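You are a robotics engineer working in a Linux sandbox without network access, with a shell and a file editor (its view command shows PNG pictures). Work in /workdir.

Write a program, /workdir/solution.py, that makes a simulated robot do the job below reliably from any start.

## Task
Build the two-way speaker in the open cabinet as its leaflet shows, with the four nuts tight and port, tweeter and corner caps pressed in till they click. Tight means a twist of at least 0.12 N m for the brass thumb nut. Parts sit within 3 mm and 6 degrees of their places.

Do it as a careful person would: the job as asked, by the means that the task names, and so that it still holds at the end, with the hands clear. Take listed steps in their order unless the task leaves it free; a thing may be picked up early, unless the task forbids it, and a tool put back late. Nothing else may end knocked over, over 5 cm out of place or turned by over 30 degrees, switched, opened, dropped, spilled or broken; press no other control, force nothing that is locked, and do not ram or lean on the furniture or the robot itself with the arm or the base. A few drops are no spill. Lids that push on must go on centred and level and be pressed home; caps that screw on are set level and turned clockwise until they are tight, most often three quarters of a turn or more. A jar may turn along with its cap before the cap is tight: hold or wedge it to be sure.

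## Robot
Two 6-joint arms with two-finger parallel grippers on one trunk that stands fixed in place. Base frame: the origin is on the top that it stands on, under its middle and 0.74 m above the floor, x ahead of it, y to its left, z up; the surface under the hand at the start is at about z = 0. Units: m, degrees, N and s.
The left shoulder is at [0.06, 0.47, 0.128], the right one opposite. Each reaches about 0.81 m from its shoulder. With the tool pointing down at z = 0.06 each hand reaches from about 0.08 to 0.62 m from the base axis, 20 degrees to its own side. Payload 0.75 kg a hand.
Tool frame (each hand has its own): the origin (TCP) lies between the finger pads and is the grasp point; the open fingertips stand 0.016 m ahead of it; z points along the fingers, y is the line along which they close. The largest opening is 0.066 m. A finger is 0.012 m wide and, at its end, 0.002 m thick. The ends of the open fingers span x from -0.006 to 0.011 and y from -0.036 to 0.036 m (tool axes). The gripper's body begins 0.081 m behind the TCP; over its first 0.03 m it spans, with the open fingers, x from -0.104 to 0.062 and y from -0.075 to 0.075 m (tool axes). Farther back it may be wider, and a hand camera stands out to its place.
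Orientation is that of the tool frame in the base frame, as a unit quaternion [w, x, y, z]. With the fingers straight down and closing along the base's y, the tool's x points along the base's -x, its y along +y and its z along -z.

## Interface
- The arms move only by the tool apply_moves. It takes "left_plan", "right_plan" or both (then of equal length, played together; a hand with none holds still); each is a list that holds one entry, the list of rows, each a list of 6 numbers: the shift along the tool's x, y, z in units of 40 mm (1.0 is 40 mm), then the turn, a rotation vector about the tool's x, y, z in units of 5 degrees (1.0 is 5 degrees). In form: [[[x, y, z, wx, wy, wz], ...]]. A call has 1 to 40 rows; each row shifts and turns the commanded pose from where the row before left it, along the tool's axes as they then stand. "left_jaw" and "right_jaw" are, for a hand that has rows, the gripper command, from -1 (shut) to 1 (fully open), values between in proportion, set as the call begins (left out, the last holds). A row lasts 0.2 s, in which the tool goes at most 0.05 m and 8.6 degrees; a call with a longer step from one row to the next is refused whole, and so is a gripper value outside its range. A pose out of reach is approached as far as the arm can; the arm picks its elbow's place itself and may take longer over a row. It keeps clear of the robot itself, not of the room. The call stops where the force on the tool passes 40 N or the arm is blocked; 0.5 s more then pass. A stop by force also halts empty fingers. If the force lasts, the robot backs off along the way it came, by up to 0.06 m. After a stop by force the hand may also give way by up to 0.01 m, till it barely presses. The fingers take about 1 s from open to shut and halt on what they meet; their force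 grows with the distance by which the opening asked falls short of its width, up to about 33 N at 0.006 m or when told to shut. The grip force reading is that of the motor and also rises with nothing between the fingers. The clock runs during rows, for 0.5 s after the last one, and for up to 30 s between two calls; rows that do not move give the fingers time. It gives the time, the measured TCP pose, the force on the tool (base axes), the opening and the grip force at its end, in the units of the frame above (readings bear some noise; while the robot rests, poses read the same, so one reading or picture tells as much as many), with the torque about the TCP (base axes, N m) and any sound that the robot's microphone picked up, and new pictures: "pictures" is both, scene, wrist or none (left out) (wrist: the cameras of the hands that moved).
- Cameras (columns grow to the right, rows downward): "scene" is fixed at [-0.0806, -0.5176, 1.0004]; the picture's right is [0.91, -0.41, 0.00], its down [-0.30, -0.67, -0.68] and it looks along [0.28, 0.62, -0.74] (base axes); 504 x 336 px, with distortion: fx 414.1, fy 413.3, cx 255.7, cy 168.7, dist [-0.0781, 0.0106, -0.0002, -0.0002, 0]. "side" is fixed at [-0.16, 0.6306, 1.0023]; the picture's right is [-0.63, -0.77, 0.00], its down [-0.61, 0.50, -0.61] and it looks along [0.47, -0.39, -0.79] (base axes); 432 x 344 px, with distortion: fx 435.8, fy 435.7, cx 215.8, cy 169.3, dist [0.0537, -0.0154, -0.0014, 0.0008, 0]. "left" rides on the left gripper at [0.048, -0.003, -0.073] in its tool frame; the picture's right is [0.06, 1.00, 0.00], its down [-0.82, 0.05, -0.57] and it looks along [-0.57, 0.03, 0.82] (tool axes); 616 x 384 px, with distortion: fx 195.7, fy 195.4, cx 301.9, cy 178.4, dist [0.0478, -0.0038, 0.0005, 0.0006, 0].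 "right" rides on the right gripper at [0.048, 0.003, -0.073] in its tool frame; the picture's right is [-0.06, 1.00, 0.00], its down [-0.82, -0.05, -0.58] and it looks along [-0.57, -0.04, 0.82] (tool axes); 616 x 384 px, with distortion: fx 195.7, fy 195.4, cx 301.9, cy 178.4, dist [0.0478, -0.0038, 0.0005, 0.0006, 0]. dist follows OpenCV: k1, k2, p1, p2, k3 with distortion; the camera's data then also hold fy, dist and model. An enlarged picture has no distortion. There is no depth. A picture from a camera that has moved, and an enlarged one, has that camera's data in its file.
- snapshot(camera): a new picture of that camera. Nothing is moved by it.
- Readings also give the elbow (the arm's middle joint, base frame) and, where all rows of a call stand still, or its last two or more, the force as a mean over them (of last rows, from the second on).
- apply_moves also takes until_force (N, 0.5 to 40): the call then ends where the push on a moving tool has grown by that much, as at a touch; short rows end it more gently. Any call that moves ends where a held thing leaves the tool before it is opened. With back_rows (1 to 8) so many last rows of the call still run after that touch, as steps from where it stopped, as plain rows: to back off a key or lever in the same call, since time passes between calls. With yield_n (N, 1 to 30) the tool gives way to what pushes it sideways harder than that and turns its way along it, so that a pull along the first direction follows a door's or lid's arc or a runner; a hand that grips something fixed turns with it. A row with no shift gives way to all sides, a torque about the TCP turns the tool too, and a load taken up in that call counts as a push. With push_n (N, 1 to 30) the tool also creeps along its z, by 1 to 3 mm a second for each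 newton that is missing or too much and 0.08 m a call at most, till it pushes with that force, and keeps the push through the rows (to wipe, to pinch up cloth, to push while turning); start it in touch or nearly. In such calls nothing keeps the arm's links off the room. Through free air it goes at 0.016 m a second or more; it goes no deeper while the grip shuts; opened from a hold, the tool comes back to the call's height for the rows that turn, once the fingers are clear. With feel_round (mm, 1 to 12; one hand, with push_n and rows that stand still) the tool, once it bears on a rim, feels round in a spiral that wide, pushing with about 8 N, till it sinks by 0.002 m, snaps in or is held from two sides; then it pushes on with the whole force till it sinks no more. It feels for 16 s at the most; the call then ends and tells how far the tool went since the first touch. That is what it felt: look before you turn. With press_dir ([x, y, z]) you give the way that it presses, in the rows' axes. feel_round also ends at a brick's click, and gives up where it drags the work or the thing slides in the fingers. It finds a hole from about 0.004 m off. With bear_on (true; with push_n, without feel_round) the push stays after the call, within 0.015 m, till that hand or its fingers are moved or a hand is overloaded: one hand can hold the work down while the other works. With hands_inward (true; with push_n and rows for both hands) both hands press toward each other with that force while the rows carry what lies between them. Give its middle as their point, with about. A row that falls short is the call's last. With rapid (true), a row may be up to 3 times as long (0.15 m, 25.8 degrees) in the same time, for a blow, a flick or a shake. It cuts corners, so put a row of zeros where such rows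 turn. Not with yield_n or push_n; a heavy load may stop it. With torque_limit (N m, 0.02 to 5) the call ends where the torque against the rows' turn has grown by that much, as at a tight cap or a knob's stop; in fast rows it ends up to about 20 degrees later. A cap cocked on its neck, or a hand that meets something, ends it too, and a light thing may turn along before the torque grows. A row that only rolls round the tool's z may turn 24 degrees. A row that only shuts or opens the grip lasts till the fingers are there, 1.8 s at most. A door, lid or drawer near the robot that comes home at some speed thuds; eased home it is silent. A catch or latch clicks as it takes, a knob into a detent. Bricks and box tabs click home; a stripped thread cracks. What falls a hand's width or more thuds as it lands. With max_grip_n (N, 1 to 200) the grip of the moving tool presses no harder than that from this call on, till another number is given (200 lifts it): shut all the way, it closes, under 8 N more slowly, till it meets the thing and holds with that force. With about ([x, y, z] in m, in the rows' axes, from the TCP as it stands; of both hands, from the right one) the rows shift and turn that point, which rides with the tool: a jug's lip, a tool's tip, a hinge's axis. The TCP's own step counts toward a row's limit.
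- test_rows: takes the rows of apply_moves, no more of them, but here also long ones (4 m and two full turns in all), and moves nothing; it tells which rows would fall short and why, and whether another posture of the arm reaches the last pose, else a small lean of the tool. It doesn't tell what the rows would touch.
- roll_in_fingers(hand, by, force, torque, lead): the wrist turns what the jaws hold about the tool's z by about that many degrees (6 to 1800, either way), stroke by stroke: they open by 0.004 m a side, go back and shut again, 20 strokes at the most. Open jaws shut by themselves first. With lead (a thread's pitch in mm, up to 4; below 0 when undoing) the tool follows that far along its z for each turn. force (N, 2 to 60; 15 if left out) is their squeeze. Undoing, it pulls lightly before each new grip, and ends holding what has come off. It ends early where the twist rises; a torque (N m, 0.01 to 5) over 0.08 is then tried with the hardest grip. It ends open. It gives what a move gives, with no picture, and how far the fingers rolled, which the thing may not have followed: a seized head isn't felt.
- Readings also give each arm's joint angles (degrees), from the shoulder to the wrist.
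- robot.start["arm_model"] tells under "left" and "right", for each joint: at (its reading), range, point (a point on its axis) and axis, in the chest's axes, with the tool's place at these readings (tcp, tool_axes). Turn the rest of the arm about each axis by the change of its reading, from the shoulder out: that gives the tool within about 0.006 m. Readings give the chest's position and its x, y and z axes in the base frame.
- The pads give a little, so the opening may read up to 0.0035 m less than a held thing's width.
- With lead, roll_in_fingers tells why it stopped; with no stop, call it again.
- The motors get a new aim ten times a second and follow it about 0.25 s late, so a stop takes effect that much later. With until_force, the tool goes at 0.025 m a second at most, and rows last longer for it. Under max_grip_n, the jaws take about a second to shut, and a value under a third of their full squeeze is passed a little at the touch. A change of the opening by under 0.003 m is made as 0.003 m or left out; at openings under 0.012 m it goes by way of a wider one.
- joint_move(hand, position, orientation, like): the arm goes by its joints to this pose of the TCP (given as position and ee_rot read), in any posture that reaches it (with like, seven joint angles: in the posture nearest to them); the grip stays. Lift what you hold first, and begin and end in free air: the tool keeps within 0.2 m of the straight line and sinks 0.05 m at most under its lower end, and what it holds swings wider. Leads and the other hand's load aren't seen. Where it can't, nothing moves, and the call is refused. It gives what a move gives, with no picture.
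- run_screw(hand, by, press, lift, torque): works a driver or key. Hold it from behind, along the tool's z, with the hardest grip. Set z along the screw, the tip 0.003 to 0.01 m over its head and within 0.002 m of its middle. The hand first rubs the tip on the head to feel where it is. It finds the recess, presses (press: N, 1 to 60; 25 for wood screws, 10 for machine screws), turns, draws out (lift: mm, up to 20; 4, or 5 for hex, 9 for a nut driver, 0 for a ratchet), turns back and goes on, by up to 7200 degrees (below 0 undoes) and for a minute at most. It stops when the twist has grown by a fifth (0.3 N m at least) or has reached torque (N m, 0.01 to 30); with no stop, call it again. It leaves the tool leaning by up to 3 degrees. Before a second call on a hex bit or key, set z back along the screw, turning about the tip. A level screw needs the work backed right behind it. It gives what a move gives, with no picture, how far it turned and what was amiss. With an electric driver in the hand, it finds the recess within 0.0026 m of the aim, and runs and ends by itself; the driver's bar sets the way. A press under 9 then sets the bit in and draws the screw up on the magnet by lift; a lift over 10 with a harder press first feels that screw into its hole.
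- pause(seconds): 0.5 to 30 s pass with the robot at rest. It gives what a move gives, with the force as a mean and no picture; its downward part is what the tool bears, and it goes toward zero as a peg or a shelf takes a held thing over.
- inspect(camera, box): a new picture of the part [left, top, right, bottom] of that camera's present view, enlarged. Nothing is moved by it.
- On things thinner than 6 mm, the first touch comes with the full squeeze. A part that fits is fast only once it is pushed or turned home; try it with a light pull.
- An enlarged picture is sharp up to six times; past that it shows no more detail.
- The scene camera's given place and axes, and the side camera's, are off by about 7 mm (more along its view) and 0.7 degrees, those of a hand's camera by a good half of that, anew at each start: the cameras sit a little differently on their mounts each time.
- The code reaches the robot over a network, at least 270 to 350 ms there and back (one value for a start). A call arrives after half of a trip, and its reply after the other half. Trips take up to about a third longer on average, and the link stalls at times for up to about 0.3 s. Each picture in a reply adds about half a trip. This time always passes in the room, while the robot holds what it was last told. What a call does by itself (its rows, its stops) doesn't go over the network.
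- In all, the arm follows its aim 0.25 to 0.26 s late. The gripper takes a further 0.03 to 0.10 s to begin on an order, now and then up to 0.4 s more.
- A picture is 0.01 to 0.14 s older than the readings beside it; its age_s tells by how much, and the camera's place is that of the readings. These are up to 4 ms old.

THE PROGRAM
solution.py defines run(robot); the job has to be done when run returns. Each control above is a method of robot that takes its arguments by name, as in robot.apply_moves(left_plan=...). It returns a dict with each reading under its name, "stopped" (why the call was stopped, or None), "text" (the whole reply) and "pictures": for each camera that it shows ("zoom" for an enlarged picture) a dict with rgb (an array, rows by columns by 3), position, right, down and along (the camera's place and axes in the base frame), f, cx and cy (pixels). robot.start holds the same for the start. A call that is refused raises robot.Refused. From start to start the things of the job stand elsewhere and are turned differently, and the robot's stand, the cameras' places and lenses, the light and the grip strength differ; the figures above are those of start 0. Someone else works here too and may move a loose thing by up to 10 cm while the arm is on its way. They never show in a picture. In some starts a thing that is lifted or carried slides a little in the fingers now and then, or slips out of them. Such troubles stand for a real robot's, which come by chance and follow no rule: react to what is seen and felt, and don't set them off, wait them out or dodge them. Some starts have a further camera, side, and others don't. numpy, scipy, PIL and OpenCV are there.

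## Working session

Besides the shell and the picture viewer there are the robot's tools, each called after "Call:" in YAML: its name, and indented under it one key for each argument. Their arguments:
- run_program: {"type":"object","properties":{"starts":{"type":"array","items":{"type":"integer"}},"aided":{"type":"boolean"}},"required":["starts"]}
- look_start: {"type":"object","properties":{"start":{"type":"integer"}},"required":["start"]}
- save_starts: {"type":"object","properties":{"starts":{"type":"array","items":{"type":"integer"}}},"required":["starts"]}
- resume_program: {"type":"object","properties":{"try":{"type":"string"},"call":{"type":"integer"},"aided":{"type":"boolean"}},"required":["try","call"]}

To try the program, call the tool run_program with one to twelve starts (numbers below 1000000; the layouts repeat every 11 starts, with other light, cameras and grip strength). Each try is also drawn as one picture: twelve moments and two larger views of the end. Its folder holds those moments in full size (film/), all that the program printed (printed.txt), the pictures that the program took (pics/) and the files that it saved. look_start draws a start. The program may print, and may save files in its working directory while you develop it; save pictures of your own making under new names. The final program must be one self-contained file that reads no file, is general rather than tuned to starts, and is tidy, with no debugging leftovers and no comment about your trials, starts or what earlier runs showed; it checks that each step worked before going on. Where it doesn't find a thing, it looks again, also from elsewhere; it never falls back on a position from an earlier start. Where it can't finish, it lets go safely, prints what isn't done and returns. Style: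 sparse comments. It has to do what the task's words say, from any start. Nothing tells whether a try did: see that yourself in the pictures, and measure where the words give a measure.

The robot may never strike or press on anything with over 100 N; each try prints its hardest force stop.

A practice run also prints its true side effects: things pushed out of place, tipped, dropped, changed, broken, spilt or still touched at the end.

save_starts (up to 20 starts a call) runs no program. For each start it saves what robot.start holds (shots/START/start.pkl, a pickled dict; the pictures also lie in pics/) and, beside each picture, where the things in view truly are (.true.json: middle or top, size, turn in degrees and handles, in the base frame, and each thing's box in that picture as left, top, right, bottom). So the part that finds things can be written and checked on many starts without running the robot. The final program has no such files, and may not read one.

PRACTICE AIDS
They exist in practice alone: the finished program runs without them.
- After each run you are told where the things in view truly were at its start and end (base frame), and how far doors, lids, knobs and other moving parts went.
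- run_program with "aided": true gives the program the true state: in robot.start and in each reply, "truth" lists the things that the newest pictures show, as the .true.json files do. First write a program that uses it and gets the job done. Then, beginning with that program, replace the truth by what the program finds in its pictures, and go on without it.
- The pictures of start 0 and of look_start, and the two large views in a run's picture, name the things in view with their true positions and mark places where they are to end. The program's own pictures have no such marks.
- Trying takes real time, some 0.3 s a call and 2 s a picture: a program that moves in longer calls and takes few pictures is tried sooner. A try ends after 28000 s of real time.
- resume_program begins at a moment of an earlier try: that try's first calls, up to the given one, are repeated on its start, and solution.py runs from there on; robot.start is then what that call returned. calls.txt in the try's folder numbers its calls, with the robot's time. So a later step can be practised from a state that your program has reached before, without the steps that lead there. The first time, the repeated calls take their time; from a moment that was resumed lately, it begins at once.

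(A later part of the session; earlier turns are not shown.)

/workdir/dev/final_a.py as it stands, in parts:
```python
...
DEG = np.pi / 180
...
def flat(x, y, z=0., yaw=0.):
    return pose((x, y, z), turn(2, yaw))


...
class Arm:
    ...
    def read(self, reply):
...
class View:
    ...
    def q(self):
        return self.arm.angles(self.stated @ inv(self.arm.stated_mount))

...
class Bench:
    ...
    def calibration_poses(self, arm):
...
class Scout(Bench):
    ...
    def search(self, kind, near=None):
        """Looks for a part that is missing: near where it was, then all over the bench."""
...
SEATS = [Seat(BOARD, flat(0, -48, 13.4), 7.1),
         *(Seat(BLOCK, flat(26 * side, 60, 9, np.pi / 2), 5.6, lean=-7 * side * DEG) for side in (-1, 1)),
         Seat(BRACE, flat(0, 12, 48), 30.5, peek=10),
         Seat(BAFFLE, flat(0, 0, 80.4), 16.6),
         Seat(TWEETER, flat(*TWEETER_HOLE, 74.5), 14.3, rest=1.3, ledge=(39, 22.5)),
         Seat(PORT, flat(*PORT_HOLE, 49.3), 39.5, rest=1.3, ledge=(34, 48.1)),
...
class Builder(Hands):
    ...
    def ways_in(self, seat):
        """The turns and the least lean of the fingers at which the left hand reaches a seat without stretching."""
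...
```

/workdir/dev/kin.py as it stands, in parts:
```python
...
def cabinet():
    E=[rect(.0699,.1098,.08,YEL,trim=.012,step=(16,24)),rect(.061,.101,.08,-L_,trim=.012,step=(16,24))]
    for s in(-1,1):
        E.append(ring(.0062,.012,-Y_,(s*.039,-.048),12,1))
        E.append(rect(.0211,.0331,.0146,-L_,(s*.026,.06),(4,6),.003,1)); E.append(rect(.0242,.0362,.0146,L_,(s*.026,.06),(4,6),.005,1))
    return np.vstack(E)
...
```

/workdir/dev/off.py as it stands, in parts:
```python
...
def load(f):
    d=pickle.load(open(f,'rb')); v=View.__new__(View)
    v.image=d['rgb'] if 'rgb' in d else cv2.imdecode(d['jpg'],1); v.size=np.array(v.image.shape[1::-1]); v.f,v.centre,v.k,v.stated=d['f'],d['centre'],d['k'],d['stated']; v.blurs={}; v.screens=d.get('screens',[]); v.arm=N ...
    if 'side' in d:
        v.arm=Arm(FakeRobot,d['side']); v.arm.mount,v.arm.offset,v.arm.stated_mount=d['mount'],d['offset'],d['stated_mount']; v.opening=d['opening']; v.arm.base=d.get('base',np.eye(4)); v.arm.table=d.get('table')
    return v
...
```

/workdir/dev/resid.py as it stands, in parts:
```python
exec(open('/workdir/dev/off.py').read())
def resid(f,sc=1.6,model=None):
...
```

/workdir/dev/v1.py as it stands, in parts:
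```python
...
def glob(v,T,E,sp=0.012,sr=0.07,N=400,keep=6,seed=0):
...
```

```bash
cd /workdir && cat dev/off.py | head -60; cat dev/devlog.py | head -70; cat src/p1_arm.py
```

```text
# offline harness: loads the src parts and rebuilds views from kept pickles
import sys,glob,pickle,os,time
for f in sorted(glob.glob('/workdir/src/p*.py')): exec(compile(open(f).read(),f,'exec'))
np.set_printoptions(precision=2,suppress=True,linewidth=200)
def log(*a): pass
def keep(*a,**k): pass
class FakeRobot: start=pickle.load(open('/workdir/shots/0/start.pkl','rb'))
def load(f):
    d=pickle.load(open(f,'rb')); v=View.__new__(View)
    v.image=d['rgb'] if 'rgb' in d else cv2.imdecode(d['jpg'],1); v.size=np.array(v.image.shape[1::-1]); v.f,v.centre,v.k,v.stated=d['f'],d['centre'],d['k'],d['stated']; v.blurs={}; v.screens=d.get('screens',[]); v.arm=None; v.d=d
    if 'side' in d:
        v.arm=Arm(FakeRobot,d['side']); v.arm.mount,v.arm.offset,v.arm.stated_mount=d['mount'],d['offset'],d['stated_mount']; v.opening=d['opening']; v.arm.base=d.get('base',np.eye(4)); v.arm.table=d.get('table')
    return v
def draw(v,T,model,im=None,sc=1,col=(0,0,255),frame=None):
    if im is None: im=cv2.resize(v.image[:,:,::-1].copy(),None,fx=sc,fy=sc,interpolation=cv2.INTER_CUBIC)
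    C=(inv(v.eye) if frame is None else frame)@T; E=visible_edges(v,C,model)
    for p in v.project(app(C,E[:,:3])): cv2.circle(im,(int((p[0]+.5)*sc*16-8),int((p[1]+.5)*sc*16-8)),16,col,-1,cv2.LINE_AA,4)
    return im
def tile(ims,nc,sc=1,out='/tmp/m.png'):
    h=max(i.shape[0] for i in ims); w=max(i.shape[1] for i in ims); M=np.zeros((-(-len(ims)//nc)*h,nc*w,3),np.uint8)
    for k,i in enumerate(ims): M[k//nc*h:k//nc*h+i.shape[0],k%nc*w:k%nc*w+i.shape[1]]=i
    cv2.imwrite(out,cv2.resize(M,None,fx=sc,fy=sc,interpolation=cv2.INTER_AREA))
KINDS={'cabinet':CABINET,'board':BOARD,'block':BLOCK,'brace':BRACE,'baffle':BAFFLE,'tweeter':TWEETER,'tube':PORT,'woofer':WOOFER,'washer':WASHER,'nut':NUT,'cap':CAP}
SURVEYS=['/workdir/runs/009_start7']+[f'/workdir/runs/010_start{k}' for k in(0,3,5,6,8,9)]
def truths(tr):
    return [Thing(KINDS[t['name'].split()[-1]],flat(t['centre'][0]*1000,t['centre'][1]*1000,12 if 'baffle' in t['name'] else 0,t['yaw']*DEG)) for t in tr if t['name'].split()[-1] in KINDS]

NAMES={k.name:k for k in KIT+[CABINET]}


import pickle, time, traceback, os
np.set_printoptions(precision=2, suppress=True, linewidth=200)
_LOG = open('log.txt', 'a')
_T0 = time.time()
_N = dict(keep=0, calls=0, t=0.)
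def log(*a):
    print('[%d %.0fs]' % (_N['calls'], _N['t']), *[round(float(v), 2) if isinstance(v, (float, np.floating)) else v for v in a], file=_LOG, flush=True)
def keep(name, view, **more):
    a = view.arm
    d = dict(jpg=cv2.imencode('.png', view.image)[1], f=view.f, centre=view.centre, k=view.k, stated=view.stated, eye=view.eye, screens=view.screens, **more)
    if a: d.update(side=a.side, opening=view.opening, mount=a.mount, offset=a.offset, base=a.base, stated_mount=a.stated_mount, table=a.table)
    os.makedirs('k', exist_ok=True)
    pickle.dump(d, open('k/%04d_%s.pkl' % (_N['calls'], name), 'wb'))
class Spy:
    def __init__(self, robot): self._r = robot; self.start = robot.start; self.Refused = robot.Refused
    def __getattr__(self, name):
        def call(**k):
            r = getattr(self._r, name)(**k); _N['calls'] += 1; _N['t'] = r.get('time', _N['t'])
            extra = {key: v for key, v in r.items() if not key.startswith(('left', 'right', 'chest')) and not key.startswith(('stopped in', 'stops so')) and key not in ('time', 'pictures', 'text', 'truth') and v}
            if extra: log('  ~', name, str(extra)[:400])
            return r
        return call
def save_state(B, tag):
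    arms = {a.side: dict(base=a.base, offset=a.offset, mount=a.mount, stated_mount=a.stated_mount, command=a.command, table=a.table, grip=a.grip, held=a.held and a.held.kind.name, mount_samples=a.mount_samples[:8]) for a in (B.left, B.right)}
    os.makedirs('st', exist_ok=True)
    pickle.dump(dict(arms=arms, leaflet=B.leaflet.__dict__, things=[(t.kind.name, t.T) for t in B.things], fitted=[(t.kind.name, t.T) for t in B.fitted], scene_error=B.scene_error, rests=[t.T for t in B.rests], calls=_N['calls'], pics=B.robot.start['pictures']), open('st/%04d_%s.pkl' % (_N['calls'], tag), 'wb'))
    log('=== state', tag, 'wall', round(time.time() - _T0))
def load_state(B, f):
    d = pickle.load(open(f, 'rb')); names = {k.name: k for k in KIT + [CABINET]}
    for a in (B.left, B.right):
        s = d['arms'][a.side]; a.__dict__.update(s); a.held = s['held'] and Thing(names[s['held']], np.eye(4))
    B.leaflet.__dict__.update(d['leaflet']); B.things = [Thing(names[n], T) for n, T in d['things']]; B.cabinet = B.things[0]
    B.fitted = [Thing(names[n], T) for n, T in d['fitted']]; B.scene_error = d.get('scene_error'); B.rests = [Thing(BAFFLE, T) for T in d.get('rests', [])]; B.cabinet.height = 110 if B.has(BAFFLE) else 97; _N['calls'] = d['calls']
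def resumed(robot, f):
    f = __import__('glob').glob('/workdir/runs/' + f)[0]
    start = dict(robot.pause(seconds=.5)); start['pictures'] = pickle.load(open(f, 'rb'))['pics']; robot.start = start
    B = Builder(robot); load_state(B, f); _N['calls'] += 1
    for a in (B.left, B.right):
        if norm(a.command - a.q) > 3 * DEG: a.resync()
    return B
real_run = run
def run(robot):
    try: main(Spy(robot))
    except Exception: log(traceback.format_exc()[-900:]); print('EXC')

# ---------------------------------------------------------------- arm

UPPER_ARM = np.array([59.55, 0., 300.])
FOREARM, HAND = 300., 200.
JOINT_RANGE = np.array([[-172, -100, 14, -100, 12, -172], [172, 67, 172, 100, 123, 172]]) * DEG
STIFFNESS = np.array([43., 265., 227., 10., 37., 10.]) * 1000
FULL_OPENING = 66.
TIP = 16.


def camera_pose(picture):
    U, _, V = np.linalg.svd(np.array([picture["right"], picture["down"], picture["along"]]).T)
    return pose(np.array(picture["position"]) * 1000, U @ V)


class Arm:
    """One arm. Poses are true ones: the readings corrected by the calibrated base and joint offsets."""

    def __init__(self, robot, side):
        self.robot, self.side = robot, side
        self.sign = 1 if side == "left" else -1
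        self.shoulder = np.array([60., 470. * self.sign, 128.])
        self.base, self.offset = np.eye(4), np.zeros(6)
        self.mount_samples = []
        self.sounds = ""
        self.read(robot.start)
        self.mount = self.stated_mount.copy()
        self.command = self.q.copy()
        self.held, self.grip, self.table = None, None, None

    def chain(self, q):
        """Tool pose and Jacobian."""
        m = self.sign
        R1 = turn(2, -m * q[0])
        R2 = R1 @ turn(1, q[1])
        R3 = R2 @ turn(1, q[2])
        R4 = R3 @ turn(2, -m * q[3])
        R5 = R4 @ turn(1, q[4])
        elbow = self.shoulder + R2 @ UPPER_ARM
        wrist = elbow + FOREARM * R3[:, 2]
        tcp = wrist + HAND * R5[:, 2]
        axes = np.array([-m * UP, R1[:, 1], R1[:, 1], -m * R3[:, 2], R4[:, 1], -m * R5[:, 2]])
        levers = tcp - np.array([self.shoulder, self.shoulder, elbow, wrist, wrist, wrist])
        return pose(tcp, R5 @ turn(2, -m * q[5])), np.r_[np.cross(axes, levers).T, axes.T]

    def angles(self, T):
        w = T[:3, 3] - HAND * T[:3, 2] - self.shoulder
        upper, crook = norm(UPPER_ARM), np.arctan2(UPPER_ARM[0], UPPER_ARM[2])
        bend = np.arccos(np.clip((w @ w - upper ** 2 - FOREARM ** 2) / (2 * upper * FOREARM), -1, 1))
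        swing = np.arctan2(w[1], w[0])
        lift = np.arctan2(norm(w[:2]), w[2]) - np.arctan2(FOREARM * np.sin(bend), upper + FOREARM * np.cos(bend))
        M = (turn(2, swing) @ turn(1, lift + bend)).T @ T[:3, :3]
        return np.array([-self.sign * swing, lift - crook, bend + crook, -self.sign * np.arctan2(M[1, 2], M[0, 2]),
                         np.arccos(np.clip(M[2, 2], -1, 1)), -self.sign * np.arctan2(M[2, 1], -M[2, 0])])

    def joints(self, T):
        return self.angles(inv(self.base) @ T) - self.offset

    def place(self, q):
        return self.base @ self.chain(q + self.offset)[0]

    def reaches(self, T, spare=0.):
        q = self.joints(T)
        stretched = min(q[2], q[2] + self.offset[2]) < 22 * DEG + spare
        return not stretched and bool(((q > JOINT_RANGE[0] + spare) & (q < JOINT_RANGE[1] - spare)).all())

    def bearing(self, point):
        return np.arctan2(point[1] - self.shoulder[1], point[0] - self.shoulder[0])

    @property
    def tool(self):
        return self.place(self.q)

    def read(self, reply):
        q = np.array(reply[self.side + "_joint angles"])[[0, 1, 3, 4, 5, 6]] * DEG
        w, x, y, z = reply[self.side + "_ee_rot"]
        seen = pose(np.array(reply[self.side + "_position"]) * 1000, Rotation.from_quat([x, y, z, w]).as_matrix())
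        T, J = self.chain(q)
        miss = np.r_[seen[:3, 3] - T[:3, 3], rotvec(seen[:3, :3] @ T[:3, :3].T)]
        weight = 1 / np.array([.12] * 3 + [.06 * DEG] * 3)
        self.q = q + np.linalg.lstsq(np.r_[J * weight[:, None], np.eye(6) / (.045 * DEG)],
                                     np.r_[miss * weight, np.zeros(6)], rcond=None)[0]
        self.opening = reply[self.side + "_opening"] * 1000
        self.reply = reply
        self.sounds += str(reply.get("heard") or "")
        if self.side in reply["pictures"]:
            self.mount_samples.append(inv(self.chain(self.q)[0]) @ camera_pose(reply["pictures"][self.side]))
            first = self.mount_samples[0]
            self.stated_mount = nudged(first, np.mean([gap(first, M) for M in self.mount_samples], 0))

    def play(self, q):
        """Friction makes each joint trail its command: the middle and half the width of that lag."""
        far = (norm(self.chain(q)[0][:2, 3] - self.shoulder[:2]) - 350) / 100
        return (np.array([0, -.545 - .41 * far, .07 + .175 * far, 0, -.1 * far, 0]) * DEG,
                np.array([.14, .85 + .18 * far, .39, .16, .22, .17]) * DEG)

    def resync(self):
        self.command = self.q + self.play(self.q)[0]

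    def send(self, commands, opening=None, **options):
        """Plays joint commands, one row each. Returns why the robot stopped, if it did."""
        rows, before = [], self.chain(self.command)[0]
        for previous, command in zip([self.command] + commands, commands):
            step = gap(before, self.chain(command)[0])
            parts = int(max(norm(step[:3]) / 46, norm(step[3:]) / (8 * DEG))) + 1
            for k in range(1, parts + 1):
                after = self.chain(previous + (command - previous) * k / parts)[0]
                step = gap(before, after)
                rows.append(np.round(np.r_[step[:3] / 40, step[3:] / (5 * DEG)], 6).tolist())
                before = after
        if opening is not None:
            options[self.side + "_jaw"] = float(np.clip(2 * opening / FULL_OPENING - 1, -1, 1))
        self.command = commands[-1]
        return self.run_rows(rows, options)

    def run_rows(self, rows, options):
        for k in range(0, len(rows), 40):
            self.read(self.robot.apply_moves(**{self.side + "_plan": [rows[k:k + 40]]}, **options))
            if self.reply["stopped"]:
                self.resync()
                if self.held and "left the tool" in self.reply["stopped"]:
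                    raise Setback(f"the {self.held.kind.name} slipped out of the fingers")
                return self.reply["stopped"]
        return None

    def drive(self, path, rest=0, free=True, **options):
        """Follows joint positions, taking up the play wherever a joint turns back."""
        start, at, command = self.q.copy(), self.q.copy(), self.command.copy()
        way, commands = np.zeros(6), []
        for q in path:
            moves = abs(q - at) > .04 * DEG
            way[moves] = np.sign(q - at)[moves]
            at[moves] = q[moves]
            middle, half = self.play(q)
            command = np.where(way != 0, at + middle + way * half, command)
            commands.append(command)
        stopped = self.send(commands + [command] * rest, **options)
        if free and not stopped:
            middle, half = self.play(self.q)
            lag = np.clip(self.command - self.q, middle - half, middle + half)
            moved = (way != 0) & (abs(self.q - start) > .12 * DEG)
            self.command = self.q + np.where(moved, middle + way * half, lag)
        return stopped

    def along(self, poses, **options):
        return self.drive([self.joints(T) for T in poses], **options)

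    def line(self, goal, pace=15., **options):
        return self.along(between(self.tool, goal, pace), **options)

    def settle(self, goal, point=(0, 0, TIP), within=.6, drop=5., tries=4):
        """Brings a point that rides with the tool to its place. Returns the sideways miss, infinite if it is held up.

        The joints follow best while they keep their direction, so every trim is part of a slow descent."""
        for attempt in range(tries):
            for height, pace in ((drop, 5.), (drop * .45, .9), (0, .8)):
                if self.line(shifted(goal, height * UP), pace, rest=1):
                    return np.inf
            miss = app(goal, point) - app(self.tool, point)
            log('  settle', miss, (self.q - self.joints(goal)) / DEG, self.q / DEG)
            if norm(miss[:2]) < within * (1 + .2 * attempt) and abs(miss[2]) < 2:
                break
            if attempt and miss[2] < -6:
                return np.inf
            drop = min(drop, 4.)
        return norm(miss[:2])

    def press(self, force, rows=6, rest=2):
        """Bears straight down with about that many newtons more than now."""
        J = self.chain(self.q + self.offset)[1]
        extra = J[:3].T @ (-force * UP) / STIFFNESS
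        return self.send([self.command + extra * min(k / rows, 1) for k in range(1, rows + rest + 1)])

    def roll(self, angle, pace, **options):
        """Turns the last joint alone, clockwise as seen from behind the hand, by at most pace in a row."""
        count = int(abs(angle) / pace) + 1
        rows = [[0, 0, 0, 0, 0, float(angle / count / (5 * DEG))]] * count
        self.command = self.command - [0, 0, 0, 0, 0, self.sign * angle]
        return self.run_rows(rows, options)

    def relax(self):
        """Takes the load off whatever the hand bears on."""
        neutral = self.q + self.play(self.q)[0]
        self.send([self.command + (neutral - self.command) * k / 3 for k in (1, 2, 3)])

    def jaws(self, opening, **options):
        return self.send([self.command], opening=opening, **options)


def between(A, B, pace):
    """Poses on the straight way from A to B, at most pace mm apart."""
    spin = rotvec(A[:3, :3].T @ B[:3, :3])
    count = int(max(norm(B[:3, 3] - A[:3, 3]) / pace, norm(spin) / (min(pace / 3, 6) * DEG))) + 1
    return [pose(A[:3, 3] + (B[:3, 3] - A[:3, 3]) * k / count, A[:3, :3] @ rot(spin * k / count))
            for k in range(1, count + 1)]
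```

```bash
cd /workdir && cat > dev/reach.py <<'EOF'
exec(open('/workdir/dev/off.py').read())
from multiprocessing import Pool
B=Builder(FakeRobot)
def cell(a):
    x,y,yaw=a
    B.cabinet.T=flat(x,y,0,yaw*DEG); bad=''; worst=0
    for s in SEATS:
        B.cabinet.height=97 if SEATS.index(s)<5 else 110
        try: worst=max(worst,abs(B.ways_in(s)[0][1])/DEG)
        except Trouble: bad+=s.kind.name.split()[-1][0]
    n=[len(B.calibration_poses(arm)) for arm in (B.left,B.right)]
    return (bad or '%d'%round(worst))+('' if n==[8,7] else '(%d%d)'%tuple(n))
with Pool(4) as p:
  for yaw in (-90,90):
    xs=range(160,481,40); print('yaw',yaw,'x:',*['%10d'%x for x in xs])
    for y in range(420,59,-30):
        print('      y=%3d'%y,*['%10s'%c for c in p.map(cell,[(x,y,yaw) for x in xs])])
EOF
time python3 dev/reach.py; python3 - <<'EOF'
import json,glob
for s in range(11):
    f=glob.glob(f'/workdir/shots/{s}/pics/*scene*.true.json')
    if not f: continue
    t=json.load(open(f[0])); t=t if isinstance(t,list) else t.get('things',t)
    print(s,[(x['name'][:14],[round(v,3) for v in x['centre'][:2]],x.get('yaw')) for x in t if 'cabinet' in x['name'] or 'leaflet' in x['name'] or 'woofer' in x['name']])
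EOF
```

```text
yaw -90 x:        160        200        240        280        320        360        400        440        480
      y=420      0(85)      0(86)      0(86)      0(86)          0          0          0          0      0(86)
      y=390      0(85)      0(85)      0(86)      0(86)          0          0          0          0          8
      y=360      0(85)      0(85)      0(85)      0(86)          0          0          0          0          8
      y=330      0(84)      0(85)      0(85)      0(86)      0(86)          0          0          0          8
      y=300      0(84)      0(85)      0(85)      0(86)          0          0          0          0         16
      y=270      0(85)      0(86)      0(86)      0(86)          0          0          0          8         16
      y=240      0(85)      0(86)      0(86)      0(86)          0          0          0         16         24
      y=210      0(85)      0(86)      0(86)      0(86)          0          0          8         16         24
      y=180      0(86)      0(86)      0(86)      0(86)      0(86)          8         16         24         32
      y=150          0          0      0(86)      0(86)      0(86)          8         16         24         32
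      y=120          0          0          0          0          8         16         24         32         nc
      y= 90          0          0          0          8         16         24         24          n        pnc
      y= 60          0          0          8         16         16         24          n         nc      pnncc
yaw 90 x:        160        200        240        280        320        360        400        440        480
      y=420      0(85)      0(86)      0(86)      0(86)          0          0          0          0      0(86)
      y=390      0(85)      0(85)      0(86)      0(86)          0          0          0          0          8
      y=360      0(85)      0(85)      0(85)      0(86)          0          0          0          0          8
      y=330      0(84)      0(85)      0(85)      0(86)      0(86)          0          0          0          8
      y=300      0(84)      0(85)      0(85)      0(86)          0          0          0          0         16
      y=270      0(85)      0(86)      0(86)      0(86)          0          0          0          8         16
      y=240      0(85)      0(86)      0(86)      0(86)          0          0          0         16          n
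      y=210      0(85)      0(86)      0(86)      0(86)          0          0          8         16          n
      y=180      0(86)      0(86)      0(86)      0(86)      0(86)          8         16          n          n
      y=150          0          0      0(86)      0(86)      0(86)          8         16          n         nn
      y=120          0          0          0          0          8         16          n          n     wwnnnc
      y= 90          0          0          0          8         16          n          n       wnnn     wwnnnc
      y= 60          0          0          8         16          n          n         nn     wwnnnc   wwnnnncc
0 [('open speaker c', [0.378, 0.306], -92.0), ('square woofer', [0.373, 0.147], -95.0)]
1 [('open speaker c', [0.24, 0.206], 93.0), ('square woofer', [0.357, 0.036], -90.0)]
2 [('open speaker c', [0.35, 0.198], -90.0), ('square woofer', [0.335, 0.045], -54.0)]
3 [('open speaker c', [0.406, 0.183], -90.0), ('square woofer', [0.35, 0.009], -166.0)]
4 [('open speaker c', [0.36, 0.19], -90.0), ('square woofer', [0.341, 0.039], 177.0)]
5 [('open speaker c', [0.367, 0.201], -95.0), ('square woofer', [0.306, 0.042], 90.0)]
6 [('open speaker c', [0.36, 0.19], -90.0), ('square woofer', [0.381, 0.012], -93.0)]
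7 [('open speaker c', [0.335, 0.198], -89.0), ('square woofer', [0.248, 0.034], 82.0)]
8 [('open speaker c', [0.318, 0.188], 92.0), ('square woofer', [0.357, 0.022], -91.0)]
9 [('open speaker c', [0.363, 0.187], -91.0), ('square woofer', [0.327, 0.034], -94.0)]
10 [('open speaker c', [0.378, 0.242], -93.0), ('square woofer', [0.374, 0.097], -83.0)]
real	0m7.044s
user	0m12.865s
sys	0m0.147s
```

```bash
cd /workdir && grep -n "def search" -A48 src/p5_scout.py; grep -n "def sight\b" -A28 src/p5_scout.py;  cat runs/053_start128/pics/1384_left.json; echo; cat runs/053_start128/pics/1385_zoom.json; echo; grep -v "apply_moves$\|inspect$\|snapshot$" runs/053_start1*/calls.txt | head
```

```text
191:    def search(self, kind, near=None):
192-        """Looks for a part that is missing: near where it was, then all over the bench."""
193-        self.upset.add(kind)
194-        known = len(self.loose(kind))
195-        for lean in ((0, 0), (.35, 0), (-.3, .3), (0, -.4)) if near is not None else ():
196-            views = self.overview(self.left if near[1] > 40 else self.right, near, 0, lean)
197-            for step in (self.identify, self.identify_fallen, self.identify_inside):
198-                step(kind, views)
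199-                if len(self.loose(kind)) > known:
200-                    return
201-            if not any(lean) and self.has(BAFFLE) and kind is not WOOFER and self.outside(near) < 40:
202-                self.identify_perched(kind, near)
203-                if len(self.loose(kind)) > known:
204-                    return
205-        for lean in ((0, 0), (.3, .25), (-.25, -.3)):
206-            views = self.survey(lean)
207-            for step in (self.identify_fallen, self.identify_inside):
208-                if self.missing(kind):
209-                    step(kind, views)
210-            if self.loose(kind):
211-                return
212-        raise Trouble(f"no {kind.name} was found")
213-
214-    def examine(self, thing):
215-        """Finds out from close by how a part lies. Says whether it is there, and forgets it if it isn't."""
216-        part, middle = thing.kind.part, app(thing.T, UP * thing.height / 2)
217-        size = np.hypot(np.max(part.shape), part.height / 2)
218-        ground = thing.T if self.aboard(thing.T) else flat(*middle[:2])
219-        lean, needed = .4, .55
220-        if self.aboard(thing.T) and part is not WOOFER:
221-            lean, needed = (.4, .8) if self.has(BAFFLE) else (.25, .68)
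222-        stands = [(arm, self.vantage(arm, middle, 130 + 2 * size, arm.bearing(middle) + turned,
223-                                     lean * turn(2, arm.bearing(middle) + aside)[:2, 0]))
224-                  for turned, aside in ((0, 0), (1, 1), (-1, -1)) for arm in
225-                  ((self.left, self.right) if middle[1] > 0 else (self.right, self.left))]
226-        best = Fit(ground), part
227-        for arm, T in [stand for stand in stands if stand[1] is not None][:3]:
228-            self.use(arm)
229-            self.travel(arm, T, opening=FULL_OPENING)
230-            view = self.look(arm, middle + (1.2 * size + 8) * np.r_[np.eye(3), -np.eye(3)], 1)
231-            verdicts = sorted((self.fit_stance(view, stance, ground) for stance in part.stances), key=lambda v: -v[0])
232-            _, stance, found = verdicts[0]
233-            keep('examine', view, T=found.T, kind=part.name, stance=part.stances.index(stance), middle=middle)
234-            log('examine', part.name, [(part.stances.index(s), round(m), round(f.share, 2)) for m, s, f in verdicts], found.T[:2, 3])
235-            if found.share > best[0].share:
236-                best = found, stance
237-            if found.share > max(needed, .7):
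238-                break
239-        found, stance = best
254:    def sight(self, arm, thing, doubt=4.):
255-        """Takes a close look at a loose part. Says whether it is still there."""
256-        view = self.look(arm, thing.corners(margin=2 * doubt), 1)
257-        model = self.appearance(thing.kind.edges, thing.T)
258-        found = locate([view], model, thing.T, lying_spread(thing.kind, thing.T, doubt))
259-        keep('sight', view, T=found.T, kind=thing.kind.name, stance=thing.kind.part.stances.index(thing.kind))
260-        log('sight', thing.kind.name, found.share, found.count, gap(thing.T, found.T)[:3])
261-        if found.share > .55:
262-            thing.T = found.T
263-        return found.share > .55
264-
265-    # The speaker is followed by the edges of the cabinet or, once that is shut, of its front.
266-
267-    def has(self, kind):
268-        return any(thing.kind is kind for thing in self.fitted)
269-
270-    def speaker_edges(self, eye):
271-        if self.has(BAFFLE):
272-            front = [thing for thing in self.fitted if thing.kind in (TWEETER, PORT, WOOFER)]
273-            edges = [rim((70., 110.), FRONT, -YELLOWER - .3 * LIGHTER, count=160, trim=4)]
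274-            edges[0][facing(edges[0], eye), 9:12] = ANY
275-            edges += [rim(radius, FRONT, ANY, at, count) for kind, radius, at, count in
276-                      ((WOOFER, 40., WOOFER_HOLE, 48), (TWEETER, 17.5, TWEETER_HOLE, 24), (PORT, 16.4, PORT_HOLE, 24))
277-                      if not self.has(kind)]
278-            edges = np.vstack(edges + [moved(plain(thing.kind.edges), thing.T)(eye) for thing in front])
279-            edges = edges[edges[:, 2] > FRONT - 1]
280-            blockers = [thing for thing in self.fitted if thing.kind in (NUT, WASHER, CAP)]
281-        else:
282-            edges, blockers = cabinet_edges(eye), self.fitted
{"position": [0.3977, 0.1749, 0.2171], "right": [0.656, 0.7473, -0.1054], "down": [0.6416, -0.4787, 0.5993], "along": [0.3975, -0.4608, -0.7936], "f": 195.7, "cx": 301.9, "cy": 178.4, "fy": 195.4, "dist": [0.0478, -0.0038, 0.0005, 0.0006, 0], "model": "radial", "age_s": 0.033}
{"position": [0.3977, 0.1749, 0.2171], "right": [0.656, 0.7473, -0.1054], "down": [0.6416, -0.4787, 0.5993], "along": [0.3975, -0.4609, -0.7936], "f": 1152.1, "cx": 304.5, "cy": 432.1, "age_s": 0.04}
```

```bash
cd /workdir && cat > dev/trips.py <<'EOF'
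import sys, glob, json, re, numpy as np
CAB={128:(334,202),129:(318,183),130:(362,188),131:(381,248),132:(375,309),133:(242,210),134:(318,194),135:(404,186),136:(359,192),137:(368,203),138:(356,194)}
for s,c in CAB.items():
    fs=sorted(glob.glob(f'runs/053_start{s}/pics/*.json'),key=lambda f:int(re.search(r'/(\d+)_\w+\.json',f).group(1)))
    seq=[]
    for f in fs:
        d=json.load(open(f)); p=np.array(d['position'])*1000; n=int(re.search(r'/(\d+)_\w+\.json',f).group(1))
        if p[2]>700: continue
        tcp=p+np.array(d['along'])*87+np.array(d['down'])*-2
        over=abs(tcp[0]-c[0])<125 and abs(tcp[1]-c[1])<85
        t='C' if over and tcp[2]<200 else 'b' if tcp[2]<110 else 'H'
        if seq and seq[-1][0]==t: seq[-1][2]+=1
        else: seq.append([t,n,1])
    k=[i for i,q in enumerate(seq) if q[0]=='b'][0]
    print(s,' '.join(f'{t}{m}'+(f'@{n}' if t=='H' else '') for t,n,m in seq[k:]))
EOF
python3 dev/trips.py
```

```text
128 b2 C8 b6 C7 b6 C7 b2 C7 b2 C1 H1@324 C4 b5 C7 b5 C9 b2 C5 b2 C6 b5 C6 b2 C9 b5 C5 b1 H1@690 b2 C6 b5 C14 b5 C14 b5 C14 b5 C5 b1 H1@1088 b2 C14 b2 C6 b2 C6 b2 C9 b2 C6
129 b5 C7 b1 H2@141 b3 H1@163 b2 C7 H1@197 b3 H1@218 b2 C8 b2 C7 b3 C4 b5 C7 b6 C7 b3 C5 b2 C6 b2 C6 b2 C5 b1 H1@611 b2 C6 b2 C6 b2 C14 b2 C14 b5 C15 b5 C15 b2 C9 b2 C6 b2 C6 b2 C6
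130 b2 C7 b5 C7 b5 C7 b2 C7 b3 C6 b12 C7 b2 C7 b2 C5 b2 C6 b5 C6 b2 C6 b5 C6 b2 C14 b2 C14 b5 C17 b5 C14 b2 C6 b2 C6 b2 C6 b5 C6
131 b2 C7 b7 C7 b5 C7 b2 C7 b2 C4 b1 H2@313 b2 C7 b5 C9 b2 C5 b2 C6 b1 H1@523 b2 C6 b2 C6 b5 C12 b5 C6 b2 C17 b5 C18 b4 H1@938 b1 H1@944 b6 C14 H1@1037 b6 C14 b2 C6 b5 C6 b2 C6 b2 C6
132 b1 H2@85 b2 C12 b2 C7 b2 C8 b3 C7 b2 C4 H2@318 b5 C7 b2 C7 b2 C5 b2 C7 b2 C6 b2 C6 b2 C9 b2 C14 b2 C15 b2 C14 b5 C14 b2 C6 b2 C6 b2 C6 b5 C6
133 b2 C7 b2 C7 b5 C7 b2 C8 b1 H2@259 b2 C7 H1@299 b2 C1 H1@317 C2 H1@328 C3 b5 C7 b5 C7 H1@478 b1 H1@483 b2 C1 H1@498 C4 b2 C6 b2 C9 b5 C6 b5 C6 b2 C14 b2 C14 b2 C15 b5 C14 b2 C6 b5 C6 b2 C6 H12@1199 b6 C6
134 b5 C7 b5 C7 b6 H2@265 b2 C7 b2 C7 b2 C4 b2 C7 b5 C7 b2 C7 b5 C5 b1 H1@604 b2 C5 b1 H1@641 b2 C6 b5 C6 b5 C6 b5 C6 b5 C14 b3 C14 b6 C14 b5 C14 b5 C6 b2 C6 b5 C6 b2 C6
135 b2 H3@96 b1 H3@117 b2 C8 b2 C8 b5 C7 b2 C7 b2 C4 b5 C7 b5 C7 b2 C5 b2 C5 b1 H1@517 b2 C6 b5 C6 b5 C6 b5 C9 b2 C14 b5 C14 b5 C14 b5 C14 b2 C6 b2 C6 b2 C6 b2 C6
136 b2 C7 b2 C6 b1 H2@157 b2 C7 b5 C7 b2 C8 H1@293 b2 C1 H1@307 C3 b2 C7 b5 C7 H1@426 b2 C1 H1@439 C4 b2 C6 b5 C6 b6 C6 b5 C6 b5 C14 b5 C17 b5 C14 b5 C17 b5 C6 b2 C6 b2 C6 b2 C9
137 b2 C7 b5 C7 b5 C7 b2 C7 b2 C4 b5 C11 b5 C9 b2 C5 b2 C5 b1 H1@552 b2 C6 b2 C6 b5 C5 b1 H1@689 b2 C9 b5 C6 b2 C14 b2 C15 b5 C14 b5 C14 b2 C6 b2 C6 b2 C6 H12@1309 b6 C6
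138 b2 C2 b2 H1@110 b2 C12 b5 C7 b5 C7 b2 C7 b2 C4 b5 C7 b5 C7 b2 C5 b2 C6 b2 C6 b2 C6 b5 C6 b5 C14 b2 C14 b5 C14 H11@933 b7 C14 b5 C6 b2 C9 b2 C6 b5 C6
```

```bash
cd /workdir && cat > dev/strip.py <<'EOF'
import sys, glob, re, cv2, numpy as np
rows=[]
for a in sys.argv[1:]:
    s,n,before,after=map(int,a.split(':'))
    fs=sorted(glob.glob(f'runs/053_start{s}/pics/*.png'),key=lambda f:int(re.search(r'/(\d+)_\w+\.png',f).group(1)))
    k=[i for i,f in enumerate(fs) if int(re.search(r'/(\d+)_\w+\.png',f).group(1))>=n][0]
    ts=[]
    for f in fs[k-before:k+after+1]:
        t=cv2.resize(cv2.imread(f),(250,156),interpolation=cv2.INTER_AREA); cv2.putText(t,f'{s} '+f.split('/')[-1][:-4],(3,14),0,.45,(0,0,255),1); ts.append(t)
    while len(ts)<6: ts.append(np.zeros_like(ts[0]))
    rows.append(np.hstack(ts[:6]))
cv2.imwrite('/tmp/m.png',np.vstack(rows))
EOF
python3 dev/strip.py 128:690:4:1 128:1088:4:1 129:611:4:1 131:523:4:1 134:604:4:1 134:641:4:1 135:517:4:1 137:552:4:1 137:689:4:1 138:110:4:1
```

```text
(no output)
```

View /tmp/m.png

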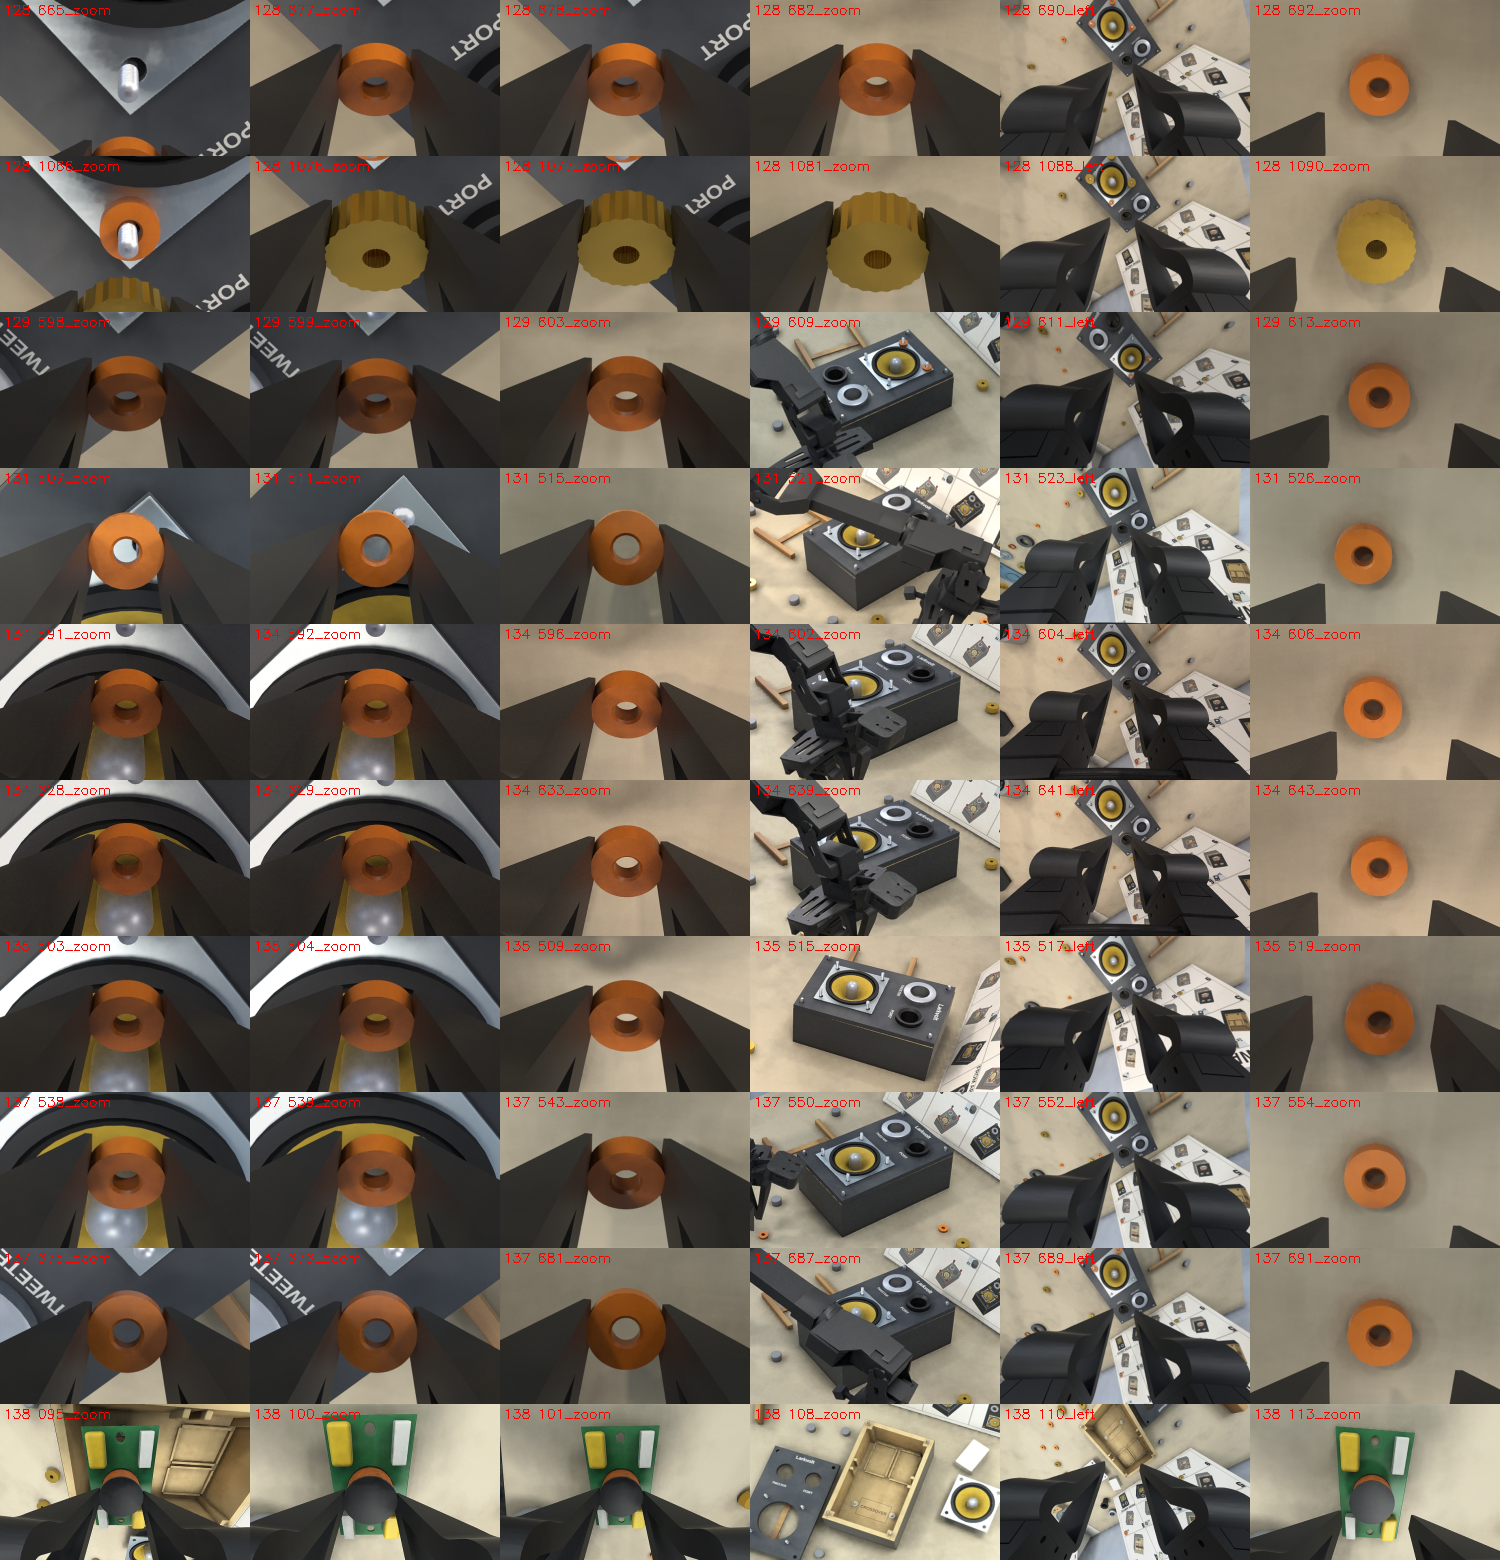

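```bash
cd /workdir && python3 dev/strip.py 129:141:2:3 129:163:3:2 131:313:2:3 131:938:4:1 131:944:1:4 132:85:2:3 133:259:2:3 133:478:1:4 134:265:4:1 135:96:2:3 135:117:2:3 136:157:2:3
```

```text
(no output)
```

View /tmp/m.png

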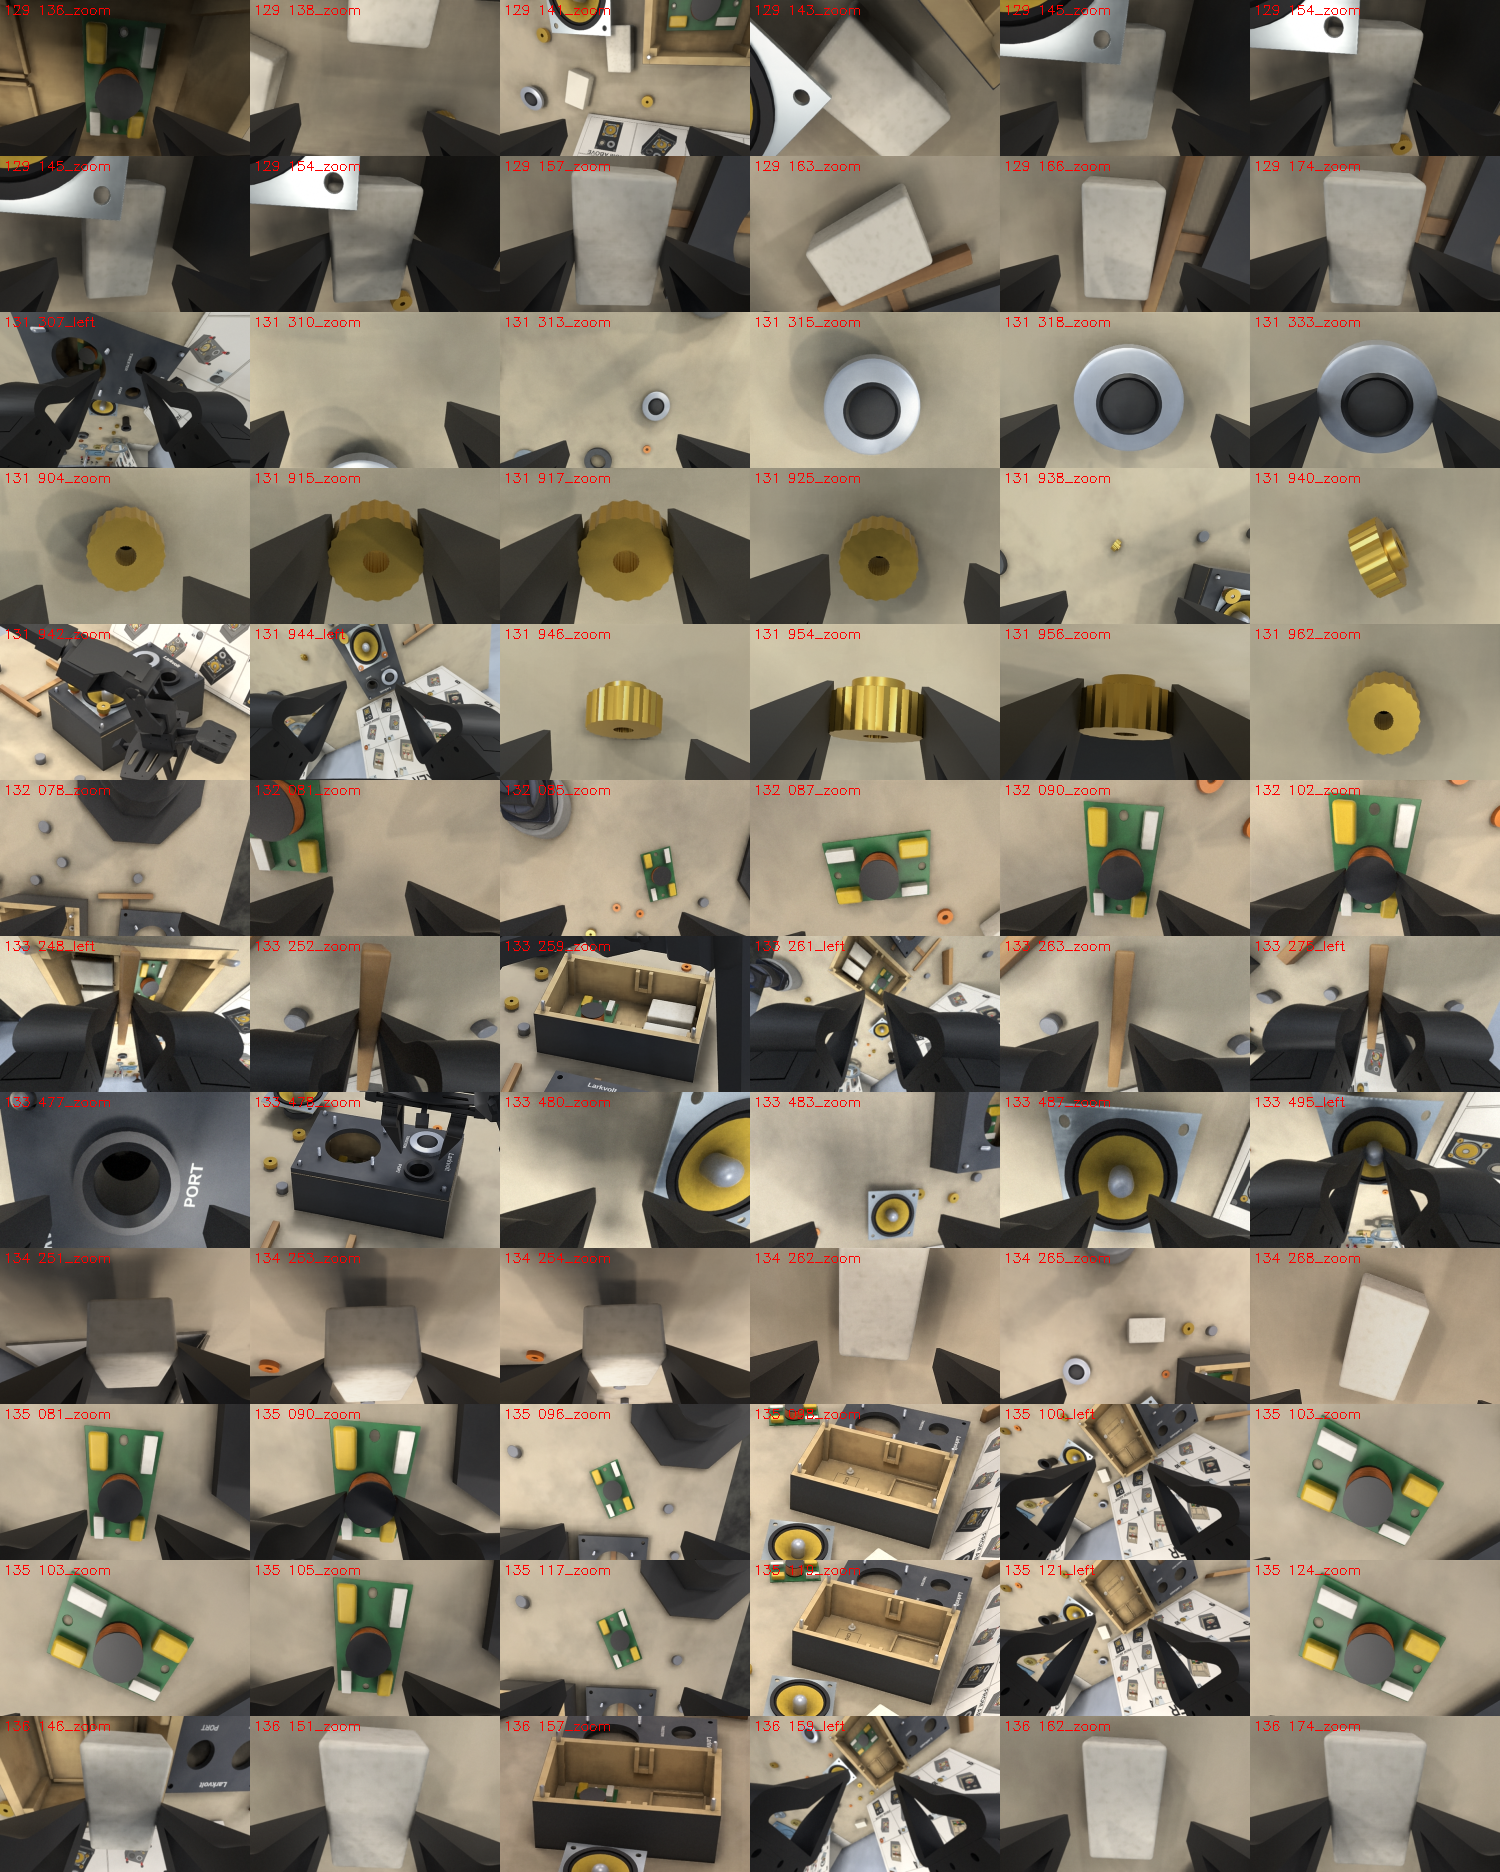

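```bash
cd /workdir && md5sum solution.py runs/053_start128/solution.py runs/053_start138/solution.py && grep -n "open(\|pickle\|imwrite\|truth\|sleep" solution.py; grep -n "print(" solution.py
```

```text
870ef555045fb182315ceb194976684f  solution.py
870ef555045fb182315ceb194976684f  runs/053_start128/solution.py
870ef555045fb182315ceb194976684f  runs/053_start138/solution.py
2239:        print("The speaker is built.")
2241:        print(f"Stopped: {trouble}. Not fitted: {', '.join(seat.kind.name for seat in to_do)}.")
2246:            print(f"The {arm.side} hand is not clear: {trouble}.")
```

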